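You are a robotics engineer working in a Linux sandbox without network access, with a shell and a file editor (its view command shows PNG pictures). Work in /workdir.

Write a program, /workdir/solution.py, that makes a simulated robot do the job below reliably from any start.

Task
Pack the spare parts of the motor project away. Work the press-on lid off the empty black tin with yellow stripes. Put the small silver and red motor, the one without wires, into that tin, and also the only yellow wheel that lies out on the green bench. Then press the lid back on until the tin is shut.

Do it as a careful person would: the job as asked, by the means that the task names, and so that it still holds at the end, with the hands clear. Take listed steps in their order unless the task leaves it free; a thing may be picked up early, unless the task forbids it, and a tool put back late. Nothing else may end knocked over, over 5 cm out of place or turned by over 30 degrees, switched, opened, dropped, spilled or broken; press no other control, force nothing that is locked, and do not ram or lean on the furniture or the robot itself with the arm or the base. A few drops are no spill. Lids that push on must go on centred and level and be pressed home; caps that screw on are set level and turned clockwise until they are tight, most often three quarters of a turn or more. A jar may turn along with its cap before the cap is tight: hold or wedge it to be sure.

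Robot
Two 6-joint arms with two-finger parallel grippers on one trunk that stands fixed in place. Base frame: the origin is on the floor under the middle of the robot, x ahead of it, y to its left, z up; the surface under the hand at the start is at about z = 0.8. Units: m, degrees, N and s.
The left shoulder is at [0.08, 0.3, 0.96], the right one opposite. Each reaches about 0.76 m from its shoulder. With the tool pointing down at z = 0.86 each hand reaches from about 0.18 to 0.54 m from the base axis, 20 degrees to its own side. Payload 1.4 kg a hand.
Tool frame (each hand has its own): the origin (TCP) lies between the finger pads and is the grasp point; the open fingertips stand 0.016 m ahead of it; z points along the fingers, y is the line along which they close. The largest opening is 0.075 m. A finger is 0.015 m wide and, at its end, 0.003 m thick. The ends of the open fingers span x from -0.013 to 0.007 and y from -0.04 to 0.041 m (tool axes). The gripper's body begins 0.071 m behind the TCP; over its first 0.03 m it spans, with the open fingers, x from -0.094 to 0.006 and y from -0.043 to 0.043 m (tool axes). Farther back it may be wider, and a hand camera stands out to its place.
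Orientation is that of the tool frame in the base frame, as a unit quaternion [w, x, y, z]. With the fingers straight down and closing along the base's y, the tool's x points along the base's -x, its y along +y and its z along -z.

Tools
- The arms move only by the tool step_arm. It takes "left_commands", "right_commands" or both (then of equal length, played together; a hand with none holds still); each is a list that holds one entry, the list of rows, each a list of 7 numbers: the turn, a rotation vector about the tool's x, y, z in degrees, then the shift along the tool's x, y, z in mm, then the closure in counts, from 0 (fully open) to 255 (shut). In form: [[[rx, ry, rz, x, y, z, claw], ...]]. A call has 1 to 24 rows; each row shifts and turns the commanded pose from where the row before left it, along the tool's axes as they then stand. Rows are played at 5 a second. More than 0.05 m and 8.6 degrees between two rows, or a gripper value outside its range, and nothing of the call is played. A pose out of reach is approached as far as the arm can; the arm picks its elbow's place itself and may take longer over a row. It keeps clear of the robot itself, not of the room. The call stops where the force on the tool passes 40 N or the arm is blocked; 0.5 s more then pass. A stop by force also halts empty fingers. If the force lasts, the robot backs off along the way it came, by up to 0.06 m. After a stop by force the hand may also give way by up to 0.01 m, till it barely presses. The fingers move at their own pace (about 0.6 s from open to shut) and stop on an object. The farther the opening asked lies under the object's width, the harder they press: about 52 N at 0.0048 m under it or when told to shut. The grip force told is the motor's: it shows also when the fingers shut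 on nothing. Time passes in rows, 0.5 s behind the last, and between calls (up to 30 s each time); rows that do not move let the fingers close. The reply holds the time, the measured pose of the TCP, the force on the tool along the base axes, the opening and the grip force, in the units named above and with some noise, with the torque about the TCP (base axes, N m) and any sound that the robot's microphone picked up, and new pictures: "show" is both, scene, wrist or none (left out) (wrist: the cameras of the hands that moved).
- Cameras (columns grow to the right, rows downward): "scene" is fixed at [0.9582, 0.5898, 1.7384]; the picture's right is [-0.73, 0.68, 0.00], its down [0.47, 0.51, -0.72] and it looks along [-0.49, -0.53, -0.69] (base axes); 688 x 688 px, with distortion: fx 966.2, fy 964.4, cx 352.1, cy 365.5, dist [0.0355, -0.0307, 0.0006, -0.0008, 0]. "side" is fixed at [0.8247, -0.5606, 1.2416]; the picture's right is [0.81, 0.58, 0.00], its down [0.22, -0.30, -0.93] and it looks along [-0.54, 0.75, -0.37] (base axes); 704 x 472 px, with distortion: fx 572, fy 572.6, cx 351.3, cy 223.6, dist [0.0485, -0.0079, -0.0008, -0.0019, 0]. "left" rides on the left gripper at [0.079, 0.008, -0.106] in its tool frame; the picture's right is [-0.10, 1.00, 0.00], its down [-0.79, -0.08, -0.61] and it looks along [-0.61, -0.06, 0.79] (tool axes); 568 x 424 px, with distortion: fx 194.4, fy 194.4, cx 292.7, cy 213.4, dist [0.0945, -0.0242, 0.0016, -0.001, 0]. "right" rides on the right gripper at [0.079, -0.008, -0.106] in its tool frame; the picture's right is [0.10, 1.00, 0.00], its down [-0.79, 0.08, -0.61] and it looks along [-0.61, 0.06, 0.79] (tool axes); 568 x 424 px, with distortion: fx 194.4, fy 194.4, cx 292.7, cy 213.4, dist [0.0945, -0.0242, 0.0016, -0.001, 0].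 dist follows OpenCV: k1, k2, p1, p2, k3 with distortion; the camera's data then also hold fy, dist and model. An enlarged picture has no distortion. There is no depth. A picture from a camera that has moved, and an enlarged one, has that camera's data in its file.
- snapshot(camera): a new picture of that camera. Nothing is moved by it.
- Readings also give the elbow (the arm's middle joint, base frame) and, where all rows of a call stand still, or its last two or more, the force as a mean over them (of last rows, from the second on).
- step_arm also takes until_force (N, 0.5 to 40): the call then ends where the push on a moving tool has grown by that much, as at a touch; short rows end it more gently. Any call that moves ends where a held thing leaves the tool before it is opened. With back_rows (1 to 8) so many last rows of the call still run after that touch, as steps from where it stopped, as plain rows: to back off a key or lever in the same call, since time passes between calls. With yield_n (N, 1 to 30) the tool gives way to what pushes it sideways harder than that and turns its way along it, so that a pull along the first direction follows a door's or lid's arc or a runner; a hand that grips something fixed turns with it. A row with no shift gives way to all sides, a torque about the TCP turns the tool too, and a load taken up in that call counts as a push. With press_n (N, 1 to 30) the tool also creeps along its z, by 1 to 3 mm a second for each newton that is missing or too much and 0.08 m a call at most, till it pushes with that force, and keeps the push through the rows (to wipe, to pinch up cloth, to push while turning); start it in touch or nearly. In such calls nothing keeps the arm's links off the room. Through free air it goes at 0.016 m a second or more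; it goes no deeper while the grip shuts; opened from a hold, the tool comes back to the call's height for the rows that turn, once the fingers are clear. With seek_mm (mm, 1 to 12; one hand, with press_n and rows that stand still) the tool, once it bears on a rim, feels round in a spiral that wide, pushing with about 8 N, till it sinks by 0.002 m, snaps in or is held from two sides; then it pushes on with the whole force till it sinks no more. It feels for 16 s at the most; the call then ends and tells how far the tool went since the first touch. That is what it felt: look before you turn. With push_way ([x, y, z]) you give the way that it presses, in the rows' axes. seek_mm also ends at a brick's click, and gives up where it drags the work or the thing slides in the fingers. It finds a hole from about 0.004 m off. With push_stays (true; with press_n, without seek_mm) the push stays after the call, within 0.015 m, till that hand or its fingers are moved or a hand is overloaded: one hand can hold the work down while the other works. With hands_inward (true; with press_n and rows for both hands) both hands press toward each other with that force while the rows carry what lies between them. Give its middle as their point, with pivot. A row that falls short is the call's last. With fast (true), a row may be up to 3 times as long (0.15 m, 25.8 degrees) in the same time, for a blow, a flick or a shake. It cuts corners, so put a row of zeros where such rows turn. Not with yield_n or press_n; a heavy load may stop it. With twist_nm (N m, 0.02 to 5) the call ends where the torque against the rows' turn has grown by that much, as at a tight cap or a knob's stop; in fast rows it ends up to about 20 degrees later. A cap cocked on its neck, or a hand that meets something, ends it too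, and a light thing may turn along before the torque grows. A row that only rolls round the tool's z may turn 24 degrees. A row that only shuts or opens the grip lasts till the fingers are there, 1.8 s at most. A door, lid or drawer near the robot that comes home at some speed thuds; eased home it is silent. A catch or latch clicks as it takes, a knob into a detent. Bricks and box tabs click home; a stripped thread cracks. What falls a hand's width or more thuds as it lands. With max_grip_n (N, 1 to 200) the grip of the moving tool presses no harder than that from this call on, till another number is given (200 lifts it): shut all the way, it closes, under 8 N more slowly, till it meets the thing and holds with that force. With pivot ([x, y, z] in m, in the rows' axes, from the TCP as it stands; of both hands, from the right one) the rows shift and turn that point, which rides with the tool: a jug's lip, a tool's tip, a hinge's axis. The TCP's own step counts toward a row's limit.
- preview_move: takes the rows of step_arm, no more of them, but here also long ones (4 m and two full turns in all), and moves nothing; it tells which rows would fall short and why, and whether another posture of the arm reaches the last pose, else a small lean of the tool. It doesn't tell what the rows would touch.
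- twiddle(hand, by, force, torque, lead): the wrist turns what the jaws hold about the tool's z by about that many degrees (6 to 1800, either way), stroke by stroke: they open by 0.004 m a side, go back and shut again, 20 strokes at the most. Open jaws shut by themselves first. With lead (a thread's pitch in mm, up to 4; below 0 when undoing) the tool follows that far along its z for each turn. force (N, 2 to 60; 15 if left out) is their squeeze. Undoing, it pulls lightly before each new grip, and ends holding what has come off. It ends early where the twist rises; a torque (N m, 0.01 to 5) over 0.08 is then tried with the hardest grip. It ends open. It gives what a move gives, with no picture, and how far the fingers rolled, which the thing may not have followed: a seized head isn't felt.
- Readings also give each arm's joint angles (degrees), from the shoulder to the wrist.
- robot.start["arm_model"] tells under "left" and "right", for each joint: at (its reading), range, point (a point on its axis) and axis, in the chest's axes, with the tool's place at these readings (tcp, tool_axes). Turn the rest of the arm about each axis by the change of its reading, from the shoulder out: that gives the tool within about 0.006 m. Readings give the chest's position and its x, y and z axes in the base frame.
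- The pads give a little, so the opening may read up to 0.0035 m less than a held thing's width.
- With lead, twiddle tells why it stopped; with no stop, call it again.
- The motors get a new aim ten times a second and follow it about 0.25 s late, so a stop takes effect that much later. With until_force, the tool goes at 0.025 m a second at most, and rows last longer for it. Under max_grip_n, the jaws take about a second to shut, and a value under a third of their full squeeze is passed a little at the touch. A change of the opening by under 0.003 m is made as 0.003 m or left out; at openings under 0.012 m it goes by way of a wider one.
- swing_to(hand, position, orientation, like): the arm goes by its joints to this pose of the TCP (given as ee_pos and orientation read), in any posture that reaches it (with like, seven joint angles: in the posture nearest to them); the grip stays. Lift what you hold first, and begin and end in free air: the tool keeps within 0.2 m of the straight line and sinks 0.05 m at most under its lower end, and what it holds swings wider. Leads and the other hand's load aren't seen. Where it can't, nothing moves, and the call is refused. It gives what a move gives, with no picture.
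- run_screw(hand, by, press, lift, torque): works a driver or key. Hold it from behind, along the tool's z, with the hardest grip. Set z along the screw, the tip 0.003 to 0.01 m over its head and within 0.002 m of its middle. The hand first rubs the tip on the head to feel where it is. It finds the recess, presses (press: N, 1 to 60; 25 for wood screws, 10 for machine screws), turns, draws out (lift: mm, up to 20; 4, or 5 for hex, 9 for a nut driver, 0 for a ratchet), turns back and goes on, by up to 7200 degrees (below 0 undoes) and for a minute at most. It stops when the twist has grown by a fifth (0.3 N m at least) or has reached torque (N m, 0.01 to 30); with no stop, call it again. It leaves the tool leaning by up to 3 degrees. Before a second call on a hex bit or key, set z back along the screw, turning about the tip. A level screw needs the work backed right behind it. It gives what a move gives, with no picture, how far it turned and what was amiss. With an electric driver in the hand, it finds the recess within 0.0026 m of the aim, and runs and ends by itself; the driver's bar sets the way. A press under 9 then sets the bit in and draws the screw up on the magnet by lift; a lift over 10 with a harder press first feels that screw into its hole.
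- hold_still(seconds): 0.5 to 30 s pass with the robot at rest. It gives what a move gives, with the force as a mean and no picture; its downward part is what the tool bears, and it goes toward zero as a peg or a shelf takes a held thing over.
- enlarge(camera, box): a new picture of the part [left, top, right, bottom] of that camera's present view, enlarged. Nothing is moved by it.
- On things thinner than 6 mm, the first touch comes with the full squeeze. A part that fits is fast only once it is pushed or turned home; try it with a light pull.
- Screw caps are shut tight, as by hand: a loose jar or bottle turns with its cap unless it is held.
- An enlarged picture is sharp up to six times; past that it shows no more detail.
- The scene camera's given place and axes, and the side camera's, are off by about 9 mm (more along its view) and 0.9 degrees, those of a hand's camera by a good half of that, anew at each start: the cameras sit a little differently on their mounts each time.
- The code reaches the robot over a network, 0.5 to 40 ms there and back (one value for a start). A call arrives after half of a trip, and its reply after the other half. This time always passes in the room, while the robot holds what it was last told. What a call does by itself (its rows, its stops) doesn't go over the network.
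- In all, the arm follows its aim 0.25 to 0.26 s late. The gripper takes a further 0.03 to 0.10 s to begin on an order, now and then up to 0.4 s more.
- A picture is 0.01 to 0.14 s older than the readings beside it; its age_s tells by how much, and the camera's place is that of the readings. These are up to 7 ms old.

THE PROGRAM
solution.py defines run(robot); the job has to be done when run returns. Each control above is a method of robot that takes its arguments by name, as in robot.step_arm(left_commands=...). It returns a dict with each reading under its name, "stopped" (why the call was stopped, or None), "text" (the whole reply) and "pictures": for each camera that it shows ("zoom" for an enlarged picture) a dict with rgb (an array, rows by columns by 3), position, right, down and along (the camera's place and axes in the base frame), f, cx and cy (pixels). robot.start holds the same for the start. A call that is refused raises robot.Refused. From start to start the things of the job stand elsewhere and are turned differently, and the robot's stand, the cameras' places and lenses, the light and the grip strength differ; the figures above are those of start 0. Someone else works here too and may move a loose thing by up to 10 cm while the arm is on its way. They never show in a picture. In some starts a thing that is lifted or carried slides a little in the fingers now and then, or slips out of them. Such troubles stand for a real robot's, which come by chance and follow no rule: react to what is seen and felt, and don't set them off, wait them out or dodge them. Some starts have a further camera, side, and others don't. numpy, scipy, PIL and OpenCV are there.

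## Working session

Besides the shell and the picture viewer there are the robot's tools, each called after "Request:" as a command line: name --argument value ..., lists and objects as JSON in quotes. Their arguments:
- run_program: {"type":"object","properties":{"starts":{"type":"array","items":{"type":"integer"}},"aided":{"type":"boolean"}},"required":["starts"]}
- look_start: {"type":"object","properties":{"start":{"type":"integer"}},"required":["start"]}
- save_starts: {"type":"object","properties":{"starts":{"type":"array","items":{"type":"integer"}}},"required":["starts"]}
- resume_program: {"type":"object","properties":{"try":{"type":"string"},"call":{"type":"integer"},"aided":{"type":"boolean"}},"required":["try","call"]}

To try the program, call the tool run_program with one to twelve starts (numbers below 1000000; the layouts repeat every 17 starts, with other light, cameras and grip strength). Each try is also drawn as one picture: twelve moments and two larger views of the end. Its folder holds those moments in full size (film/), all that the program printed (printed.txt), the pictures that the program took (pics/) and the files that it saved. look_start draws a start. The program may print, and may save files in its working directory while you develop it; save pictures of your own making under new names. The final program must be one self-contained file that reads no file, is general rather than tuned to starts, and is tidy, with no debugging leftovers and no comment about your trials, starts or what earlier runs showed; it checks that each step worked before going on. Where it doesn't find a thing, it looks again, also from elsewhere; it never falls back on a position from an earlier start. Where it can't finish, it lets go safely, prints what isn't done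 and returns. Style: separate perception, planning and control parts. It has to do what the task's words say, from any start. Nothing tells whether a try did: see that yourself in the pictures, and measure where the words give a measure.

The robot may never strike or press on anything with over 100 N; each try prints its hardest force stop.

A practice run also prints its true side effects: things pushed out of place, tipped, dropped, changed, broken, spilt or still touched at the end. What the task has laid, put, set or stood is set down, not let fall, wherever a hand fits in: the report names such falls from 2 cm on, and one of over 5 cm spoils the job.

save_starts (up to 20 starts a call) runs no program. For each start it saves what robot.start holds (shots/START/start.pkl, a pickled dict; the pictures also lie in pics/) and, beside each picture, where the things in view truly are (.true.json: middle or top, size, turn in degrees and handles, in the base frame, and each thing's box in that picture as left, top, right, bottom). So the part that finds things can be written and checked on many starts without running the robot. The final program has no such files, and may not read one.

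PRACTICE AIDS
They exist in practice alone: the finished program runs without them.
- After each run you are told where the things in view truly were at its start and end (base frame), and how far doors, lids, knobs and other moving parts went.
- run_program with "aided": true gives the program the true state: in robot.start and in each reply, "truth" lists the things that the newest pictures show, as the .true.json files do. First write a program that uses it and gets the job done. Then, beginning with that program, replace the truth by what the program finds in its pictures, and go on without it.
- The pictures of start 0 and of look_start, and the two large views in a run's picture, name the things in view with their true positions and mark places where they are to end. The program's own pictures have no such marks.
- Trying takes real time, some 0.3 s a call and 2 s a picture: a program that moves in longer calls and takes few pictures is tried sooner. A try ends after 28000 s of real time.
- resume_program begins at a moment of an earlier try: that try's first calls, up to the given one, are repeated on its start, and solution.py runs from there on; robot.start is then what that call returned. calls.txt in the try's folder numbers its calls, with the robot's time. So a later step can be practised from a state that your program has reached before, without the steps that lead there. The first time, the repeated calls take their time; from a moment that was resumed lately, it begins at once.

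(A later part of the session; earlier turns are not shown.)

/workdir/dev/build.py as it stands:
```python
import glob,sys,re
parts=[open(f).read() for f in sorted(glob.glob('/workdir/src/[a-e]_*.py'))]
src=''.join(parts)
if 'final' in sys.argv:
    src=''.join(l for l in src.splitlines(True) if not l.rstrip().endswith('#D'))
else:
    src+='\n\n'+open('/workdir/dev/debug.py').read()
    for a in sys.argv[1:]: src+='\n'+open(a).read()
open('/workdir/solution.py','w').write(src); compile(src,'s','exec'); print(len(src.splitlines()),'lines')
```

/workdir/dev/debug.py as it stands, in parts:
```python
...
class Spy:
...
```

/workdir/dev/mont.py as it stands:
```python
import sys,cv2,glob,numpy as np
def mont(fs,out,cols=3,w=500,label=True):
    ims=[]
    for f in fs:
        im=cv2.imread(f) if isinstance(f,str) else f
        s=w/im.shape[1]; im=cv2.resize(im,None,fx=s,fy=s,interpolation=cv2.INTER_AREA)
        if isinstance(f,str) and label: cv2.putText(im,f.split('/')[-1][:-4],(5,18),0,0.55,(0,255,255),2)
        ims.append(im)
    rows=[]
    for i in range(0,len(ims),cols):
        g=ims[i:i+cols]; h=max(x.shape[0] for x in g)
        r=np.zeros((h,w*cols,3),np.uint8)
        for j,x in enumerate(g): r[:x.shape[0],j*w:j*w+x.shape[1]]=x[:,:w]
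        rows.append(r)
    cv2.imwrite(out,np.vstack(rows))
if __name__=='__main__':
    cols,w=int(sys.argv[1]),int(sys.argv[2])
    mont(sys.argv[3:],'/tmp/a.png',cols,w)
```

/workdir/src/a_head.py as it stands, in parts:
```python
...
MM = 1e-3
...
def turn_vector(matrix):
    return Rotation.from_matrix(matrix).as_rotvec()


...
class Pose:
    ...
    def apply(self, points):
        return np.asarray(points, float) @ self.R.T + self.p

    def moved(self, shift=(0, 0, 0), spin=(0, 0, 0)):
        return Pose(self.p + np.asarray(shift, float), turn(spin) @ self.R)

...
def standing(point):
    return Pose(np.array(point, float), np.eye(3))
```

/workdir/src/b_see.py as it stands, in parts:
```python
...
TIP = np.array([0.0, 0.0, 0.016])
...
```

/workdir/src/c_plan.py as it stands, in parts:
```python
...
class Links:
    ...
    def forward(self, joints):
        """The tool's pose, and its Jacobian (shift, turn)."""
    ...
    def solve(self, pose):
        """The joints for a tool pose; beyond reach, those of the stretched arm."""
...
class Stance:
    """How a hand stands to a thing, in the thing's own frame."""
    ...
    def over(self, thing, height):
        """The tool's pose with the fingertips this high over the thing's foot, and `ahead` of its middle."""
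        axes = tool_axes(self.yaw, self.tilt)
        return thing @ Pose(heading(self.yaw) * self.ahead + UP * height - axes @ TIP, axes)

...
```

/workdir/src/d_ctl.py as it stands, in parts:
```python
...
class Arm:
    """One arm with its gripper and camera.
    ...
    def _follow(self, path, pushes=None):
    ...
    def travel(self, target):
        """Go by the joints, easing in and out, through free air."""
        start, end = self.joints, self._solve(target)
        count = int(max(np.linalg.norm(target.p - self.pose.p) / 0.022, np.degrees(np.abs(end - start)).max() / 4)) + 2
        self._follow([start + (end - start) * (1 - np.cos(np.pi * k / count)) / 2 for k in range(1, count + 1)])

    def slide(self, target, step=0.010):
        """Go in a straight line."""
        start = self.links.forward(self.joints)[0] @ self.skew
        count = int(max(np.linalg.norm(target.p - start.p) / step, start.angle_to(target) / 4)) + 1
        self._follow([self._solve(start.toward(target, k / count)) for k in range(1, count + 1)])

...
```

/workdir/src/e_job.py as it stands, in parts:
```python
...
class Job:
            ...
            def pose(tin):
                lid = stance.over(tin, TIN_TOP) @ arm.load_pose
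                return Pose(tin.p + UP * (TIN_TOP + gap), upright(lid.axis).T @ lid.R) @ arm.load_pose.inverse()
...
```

```bash
cd /workdir; python3 - <<'E'
import pickle,numpy as np
np.set_printoptions(precision=2,suppress=True,linewidth=200,sign=' ',floatmode='fixed')
D=pickle.load(open('runs/026_start0/ctl.pkl','rb'))
Q=lambda d:np.array(d['q'])[[0,1,3,4,5,6]]*[-1,1,1,1,1,1]
for seg in (D[-29:],D[1:22]):
  q0=seg[0]['aim']; j0=Q(seg[0]); pv=j0; pa=q0
  for d in seg: print(np.degrees(d['aim']-pa),Q(d)-pv,np.degrees(d['aim']-q0)[:4]-(Q(d)-j0)[:4],d['p'][2]); pv=Q(d); pa=d['aim']
  print()
E
```

```text
[ 0.00  0.00  0.00  0.00  0.00  0.00] [ 0.00  0.00  0.00  0.00  0.00  0.00] [ 0.00  0.00  0.00  0.00] 0.9303
[ 0.12  0.25 -0.18  0.25  0.25  0.25] [ 0.10  0.40 -0.10  0.30  0.10  0.30] [ 0.02 -0.15 -0.08 -0.05] 0.9279
[ 0.13  0.25 -0.18  0.25  0.25  0.25] [ 0.10  0.60 -0.50  0.50  0.20  0.20] [ 0.05 -0.50  0.25 -0.30] 0.9254
[ 0.12  0.25 -0.17  0.25  0.25  0.25] [ 0.10  0.00  0.10  0.00  0.50  0.50] [ 0.08 -0.25 -0.02 -0.05] 0.9256
[ 0.12  0.25 -0.18  0.25  0.25  0.25] [ 0.00  0.00  0.00  0.00  0.00  0.10] [ 0.20  0.00 -0.20  0.20] 0.9254
[ 0.12  0.25 -0.17  0.25  0.25  0.25] [ 0.20  0.40 -0.30  0.40  0.30  0.30] [ 0.12 -0.15 -0.07  0.05] 0.9235
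[ 0.13  0.25 -0.18  0.25  0.25  0.25] [ 0.10  0.40 -0.20  0.40  0.10  0.30] [ 0.15 -0.30 -0.05 -0.10] 0.9214
[-0.13 -0.25  0.18 -0.25 -0.25 -0.25] [ 0.00 -0.10  0.10 -0.20  0.00 -0.10] [ 0.02 -0.45  0.03 -0.15] 0.9219
[-0.12 -0.25  0.17 -0.25 -0.25 -0.25] [-0.10  0.00 -0.10  0.00  0.00 -0.10] [-0.00 -0.70  0.30 -0.40] 0.9216
[-0.12 -0.25  0.18 -0.25 -0.25 -0.25] [-0.10  0.00  0.10 -0.30  0.00 -0.10] [-0.03 -0.95  0.38 -0.35] 0.9218
[-0.12 -0.25  0.17 -0.25 -0.25 -0.25] [-0.10  0.00  0.10 -0.20 -0.20 -0.50] [-0.05 -1.20  0.45 -0.40] 0.9219
[-0.13 -0.25  0.18 -0.25 -0.25 -0.25] [-0.10 -0.10  0.40 -0.40 -0.60 -0.30] [-0.08 -1.35  0.22 -0.25] 0.9206
[-0.12 -0.25  0.18 -0.25 -0.25 -0.25] [ 0.00 -0.10  0.00 -0.10 -0.20 -0.10] [-0.20 -1.50  0.40 -0.40] 0.921
[-0.13 -0.25  0.17 -0.25 -0.25 -0.25] [-0.10  0.00  0.00  0.00 -0.10  0.00] [-0.23 -1.75  0.57 -0.65] 0.9214
[-0.13 -0.25  0.17 -0.25 -0.25 -0.25] [-0.10 -0.50  0.50 -0.50 -0.30 -0.30] [-0.25 -1.50  0.25 -0.40] 0.9227
[-0.12 -0.25  0.18 -0.25 -0.25 -0.25] [-0.20  0.00  0.00  0.00 -0.10 -0.30] [-0.18 -1.75  0.43 -0.65] 0.923
[-0.12 -0.25  0.17 -0.25 -0.25 -0.25] [-0.10 -0.40  0.00 -0.20 -0.30 -0.20] [-0.20 -1.60  0.60 -0.70] 0.9255
[-0.13 -0.25  0.17 -0.25 -0.25 -0.25] [-0.30 -0.60  0.50 -0.70 -0.30 -0.20] [-0.03 -1.25  0.27 -0.25] 0.9276
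[-0.13 -0.25  0.18 -0.25 -0.25 -0.25] [-0.10  0.00  0.00  0.00 -0.20 -0.30] [-0.05 -1.50  0.45 -0.50] 0.9275
[-0.12 -0.25  0.17 -0.25 -0.25 -0.25] [-0.10 -0.50  0.50 -0.60 -0.30 -0.30] [-0.08 -1.25  0.12 -0.15] 0.9289
[-0.12 -0.25  0.18 -0.25 -0.25 -0.25] [-0.10  0.00  0.00  0.10 -0.20 -0.30] [-0.10 -1.50  0.30 -0.50] 0.9294
[ 0.00  0.00  0.00  0.00  0.00  0.00] [ 0.00  0.00  0.00  0.00  0.00  0.00] [-0.10 -1.50  0.30 -0.50] 0.9294
[ 0.00  0.00  0.00  0.00  0.00  0.00] [ 0.00  0.00  0.00  0.00  0.00  0.00] [-0.10 -1.50  0.30 -0.50] 0.9294
[ 0.25  0.50 -0.35  0.50  0.50  0.50] [ 0.20  0.00  0.00  0.00  0.10  0.20] [-0.05 -1.00 -0.05 -0.00] 0.9294
[ 0.25  0.50 -0.35  0.50  0.50  0.50] [ 0.00  0.10 -0.30  0.60  0.40  0.40] [ 0.20 -0.60 -0.10 -0.10] 0.9304
[ 0.25  0.50 -0.35  0.50  0.50  0.50] [ 0.30  0.00 -0.10  0.20  0.10  0.30] [ 0.15 -0.10 -0.35  0.20] 0.9299
[ 0.25  0.50 -0.35  0.50  0.50  0.50] [ 0.10  0.20 -0.20  0.30  0.90  0.60] [ 0.30  0.20 -0.50  0.40] 0.9292
[ 0.00  0.00  0.00  0.00  0.00  0.00] [ 0.00  0.10  0.00  0.00 -0.10  0.00] [ 0.30  0.10 -0.50  0.40] 0.9292
[ 0.00  0.00  0.00  0.00  0.00  0.00] [ 0.00  0.00  0.00  0.00  0.00  0.00] [ 0.30  0.10 -0.50  0.40] 0.9292

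[ 0.00  0.00  0.00  0.00  0.00  0.00] [ 0.00  0.00  0.00  0.00  0.00  0.00] [ 0.00  0.00  0.00  0.00] 0.9457
[ 0.11 -0.08  0.56 -0.00  0.00  0.00] [ 0.30 -0.20  0.40 -0.10 -0.10 -0.10] [-0.19  0.12  0.16  0.10] 0.9445
[-0.55 -0.02 -0.71  0.00  0.00  0.00] [-0.30  0.10 -0.50  0.20  0.10  0.00] [-0.44  0.00 -0.05 -0.10] 0.9463
[ 0.56  1.15 -0.02 -0.00 -0.00  0.00] [ 0.30  0.10  0.00  0.10  0.00 -0.20] [-0.17  1.05 -0.08 -0.20] 0.9462
[-0.53 -1.11  0.55  0.00 -0.00 -0.00] [-0.20 -0.20  0.00  0.10 -0.10  0.00] [-0.50  0.13  0.47 -0.30] 0.9463
[ 0.50  1.19 -0.59 -0.00  0.00 -0.00] [ 0.20  0.20  0.00  0.00  0.10  0.00] [-0.20  1.12 -0.12 -0.30] 0.9459
[-0.56  0.08 -0.15 -0.00  0.00  0.00] [-0.30 -0.10  0.00  0.00  0.00 -0.10] [-0.46  1.31 -0.26 -0.30] 0.9461
[ 0.53  0.05 -0.06  0.00  0.00  0.00] [ 0.30  0.10 -0.10  0.00  0.00  0.00] [-0.23  1.25 -0.23 -0.30] 0.9459
[-0.57  0.05 -0.09 -0.00  0.00  0.00] [-0.30  0.20 -0.30  0.00  0.00  0.10] [-0.50  1.10 -0.02 -0.30] 0.9461
[-0.27 -2.04  4.54 -3.51  0.39  0.65] [-0.10 -0.60  3.60 -2.80  0.00  0.10] [-0.67 -0.34  0.93 -1.01] 0.9341
[-0.02 -0.30  0.38 -0.00  0.00 -0.00] [ 0.00 -0.50  0.60 -0.30  0.00  0.00] [-0.69 -0.14  0.71 -0.71] 0.9343
[ 0.02  1.97  1.51 -2.38 -0.01 -0.02] [-0.20  0.40  1.60 -2.40  0.10  0.40] [-0.47  1.42  0.62 -0.69] 0.9258
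[ 0.59  0.34  0.09 -0.00 -0.00  0.00] [ 0.20  0.30  0.40 -0.30  0.10  0.00] [-0.08  1.47  0.31 -0.39] 0.9213
[-0.54 -1.18 -0.52 -0.00  0.00  0.00] [-0.10  0.00  0.00 -0.10 -0.10  0.00] [-0.51  0.29 -0.21 -0.29] 0.9219
[ 0.55 -0.06  0.55  0.00  0.00 -0.00] [ 0.20 -0.10  0.10 -0.20  0.20  0.00] [-0.16  0.33  0.24 -0.09] 0.9215
[-0.63 -0.12  0.07  0.00  0.00  0.00] [-0.20  0.00  0.10  0.00  0.00  0.00] [-0.59  0.21  0.21 -0.09] 0.921
[ 0.49 -0.11 -0.53 -0.00  0.00  0.00] [ 0.10  0.00  0.00  0.00  0.10  0.10] [-0.20  0.11 -0.32 -0.09] 0.9211
[-0.50 -0.12  0.01  0.00 -0.00 -0.00] [-0.20  0.00  0.00  0.10  0.00  0.10] [-0.50 -0.01 -0.32 -0.19] 0.9214
[ 0.51 -0.07 -0.02  0.00  0.00 -0.00] [ 0.20  0.00 -0.10  0.00 -0.10 -0.10] [-0.19 -0.08 -0.23 -0.19] 0.9215
[-0.51 -0.12  0.57 -0.00  0.00  0.00] [-0.20 -0.10  0.10  0.10 -0.10 -0.10] [-0.50 -0.10  0.23 -0.29] 0.9223
[-0.05  1.39 -6.53  6.14  0.02  0.05] [-0.20  0.10 -5.30  5.20  0.10  0.10] [-0.35  1.19 -1.00  0.65] 0.9445
```

```bash
cd /workdir; cat > dev/x1.py <<'E'
def place2(A,target,tol,mode,gain):
    A.slide(target); E=[]
    for k in range(12):
        error=target.apply(TIP)-A.tip; E.append(np.abs(error).max()/MM); J=A.links.forward(A.joints)[1]
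        tw=turn_vector(target.R@A.pose.R.T); ang=np.degrees(np.linalg.norm(tw))
        if ang<1.0 and np.abs(error).max()<tol: break
        full=np.linalg.solve(J,[*(target.p-A.pose.p),*tw]); ch=np.zeros(6)
        if ang>1.0 or mode=='full': ch=full
        elif mode=='123' or (mode=='134' and np.abs(error).max()>0.0022): ch[:3]=np.linalg.solve(J[:3,:3],error)
        elif mode=='134': ch[[0,2,3]]=np.linalg.solve(J[:3][:,[0,2,3]],error)
        elif mode=='ls':
            W=np.array([1,0.5,1,1,1,0.01]); Jw=J*W; M=np.vstack([Jw[:3],Jw[3:]*0.03]); ch=W*np.linalg.lstsq(M,[*error,*(tw*0.03)],rcond=None)[0]
        elif mode=='back': ch[:3]=np.linalg.solve(J[:3,:3],error)
        ch[np.abs(ch*np.linalg.norm(J[:3],axis=0))<tol*0.5]*=(ang>1.0)
        A.trim=np.clip(A.trim+gain*ch,-A.MOST_TRIM,A.MOST_TRIM)
        if mode=='back': q=A.joints; d=np.radians([0.4,-1.0,0.6,0.6,0.4,0.4]); A._follow([q+d,q+d,q+d*.5,q+d*.15,q])
        else: A._follow([A.joints])
    return E
def run(robot):
    robot=Spy(robot); A=Arm(robot,'left')
    T=standing([0.455,0.1,0.8]); st=Stance(-30,20)
    A.travel(st.over(T,0.13))
    lo=[0.1,0.45,0.17,0.15,0.1,0.1]
    for mode,play,gain in (('123',[0]*6,0.9),('123',lo,0.7),('134',lo,0.7),('ls',lo,0.7),('back',lo,0.8)):
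        rng=np.random.default_rng(1); A.PLAY=np.radians(play); R=[]
        for i in range(9):
            tg=st.over(T.moved(rng.normal(size=3)*0.002),0.13-0.012*(i%3)); R.append(place2(A,tg,0.0005,mode,gain))
        print(mode,gain,[len(e) for e in R],'first',np.round([e[0] for e in R],1),'worst later %.1f'%max(max(e[1:] or [0]) for e in R),'trim',np.degrees(A.trim))
    print('.'*900)
E
python3 dev/build.py dev/x1.py;  python3 dev/mont.py 4 400 runs/025_start0/pics/{013,028,030,032}_zoom.png
```

```text
1416 lines
```

Request:
run_program --starts '[0]'

```text
start 0: the program ran to its end; ended at 276 s after 306 calls; force stops 0; side effects: none; picture: runs/027_start0/film.png
truly, at the start (base frame, m): empty wax polish tin middle [0.455, 0.015, 0.835], turned -75.0 degrees; spare motor middle [0.515, -0.152, 0.808], turned -90.0 degrees; push-on toy wheel middle [0.524, 0.12, 0.803], turned -104.0 degrees; lolly stick middle [0.603, 0.425, 0.801], turned -92.0 degrees; white motor lead middle [0.664, -0.252, 0.809]; wood offcut middle [0.63, -0.44, 0.805], turned -75.0 degrees; lolly stick middle [0.625, 0.44, 0.801], turned -87.0 degrees; lid middle [0.455, 0.015, 0.873], turned -75.0 degrees; wired motor middle [0.675, -0.223, 0.808], turned 90.0 degrees; blue motor lead middle [0.683, -0.256, 0.809]; hot glue stick middle [0.679, 0.381, 0.803], turned -171.0 degrees; hot glue stick middle [0.696, 0.365, 0.803], turned 177.0 degrees; sawn pine block middle [0.7, -0.385, 0.81], turned 5.0 degrees; wood offcut middle [0.615, -0.53, 0.805], turned -35.0 degrees; hot glue stick middle [0.717, 0.37, 0.803], turned 4.0 degrees; ringed propeller middle [0.669, -0.083, 0.816], turned -90.0 degrees
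truly, at the end (base frame, m): empty wax polish tin middle [0.455, 0.015, 0.835], turned -75.0 degrees; spare motor middle [0.515, -0.152, 0.808], turned -90.0 degrees; push-on toy wheel middle [0.524, 0.12, 0.803], turned -104.0 degrees; lid middle [0.455, 0.015, 0.873], turned -75.0 degrees; toy phone bottle middle [0.668, -0.003, 0.81], turned 87.0 degrees; white motor lead middle [0.664, -0.252, 0.809]; wood offcut middle [0.63, -0.44, 0.805], turned -75.0 degrees; stalked bottle cap middle [0.671, -0.064, 0.81], turned 89.0 degrees; wired motor middle [0.675, -0.223, 0.808], turned 90.0 degrees; blue motor lead middle [0.683, -0.256, 0.809]; ringed propeller middle [0.669, -0.083, 0.816], turned -90.0 degrees; sawn pine block middle [0.7, -0.385, 0.81], turned 5.0 degrees; wood offcut middle [0.615, -0.53, 0.805], turned -35.0 degrees; notched wooden stick middle [0.748, -0.001, 0.809], turned -90.0 degrees; black push-in terminal middle [0.757, -0.291, 0.809], turned to 0.0 degrees (shut 0.0, open 90.0); red push-in terminal middle [0.757, -0.309, 0.809], turned to 0.0 degrees (shut 0.0, open 90.0)
truly, parts that move: black push-in terminal turns from 0 (shut) to 90 (open) degrees: 0 at the start, 0 to 0 on the way, 0 at the end; red push-in terminal turns from 0 (shut) to 90 (open) degrees: 0 at the start, 0 to 0 on the way, 0 at the end
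123 0.9 [5, 10, 12, 12, 1, 11, 12, 7, 5] first [3.2 1.7 6.9 3.3 0.4 3.5 4.2 5.1 3.8] worst later 4.3 trim [ 0.14 -0.06  0.08  0.    0.    0.  ]
123 0.7 [9, 5, 11, 12, 4, 8, 2, 4, 12] first [2.5 0.7 5.1 2.8 0.6 2.9 2.5 0.6 2.8] worst later 3.2 trim [ 0.04 -0.33 -0.09  0.    0.    0.  ]
134 0.7 [1, 4, 12, 9, 2, 2, 3, 4, 4] first [0.5 0.9 4.6 0.7 2.  4.7 6.1 1.2 1. ] worst later 3.5 trim [-0.13 -0.37  0.24 -0.29  0.    0.  ]
ls 0.7 [5, 2, 12, 2, 12, 2, 8, 2, 7] first [1.7 1.1 3.4 1.6 1.2 6.9 6.1 0.8 1.6] worst later 2.6 trim [ 0.   -0.18  0.37 -0.16 -0.16  0.2 ]
back 0.8 [12, 4, 6, 4, 1, 5, 5, 12, 11] first [3.9 3.1 2.1 3.3 0.4 2.7 5.7 2.1 1.2] worst later 4.2 trim [-0.05  0.29 -0.41  0.19 -0.33 -0.47]
....................................................................................................................................................................................................................................................................................................................................................................................................................................................................................................................................................................................................................................................................................................................................................................................................................................................................................................................................
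```

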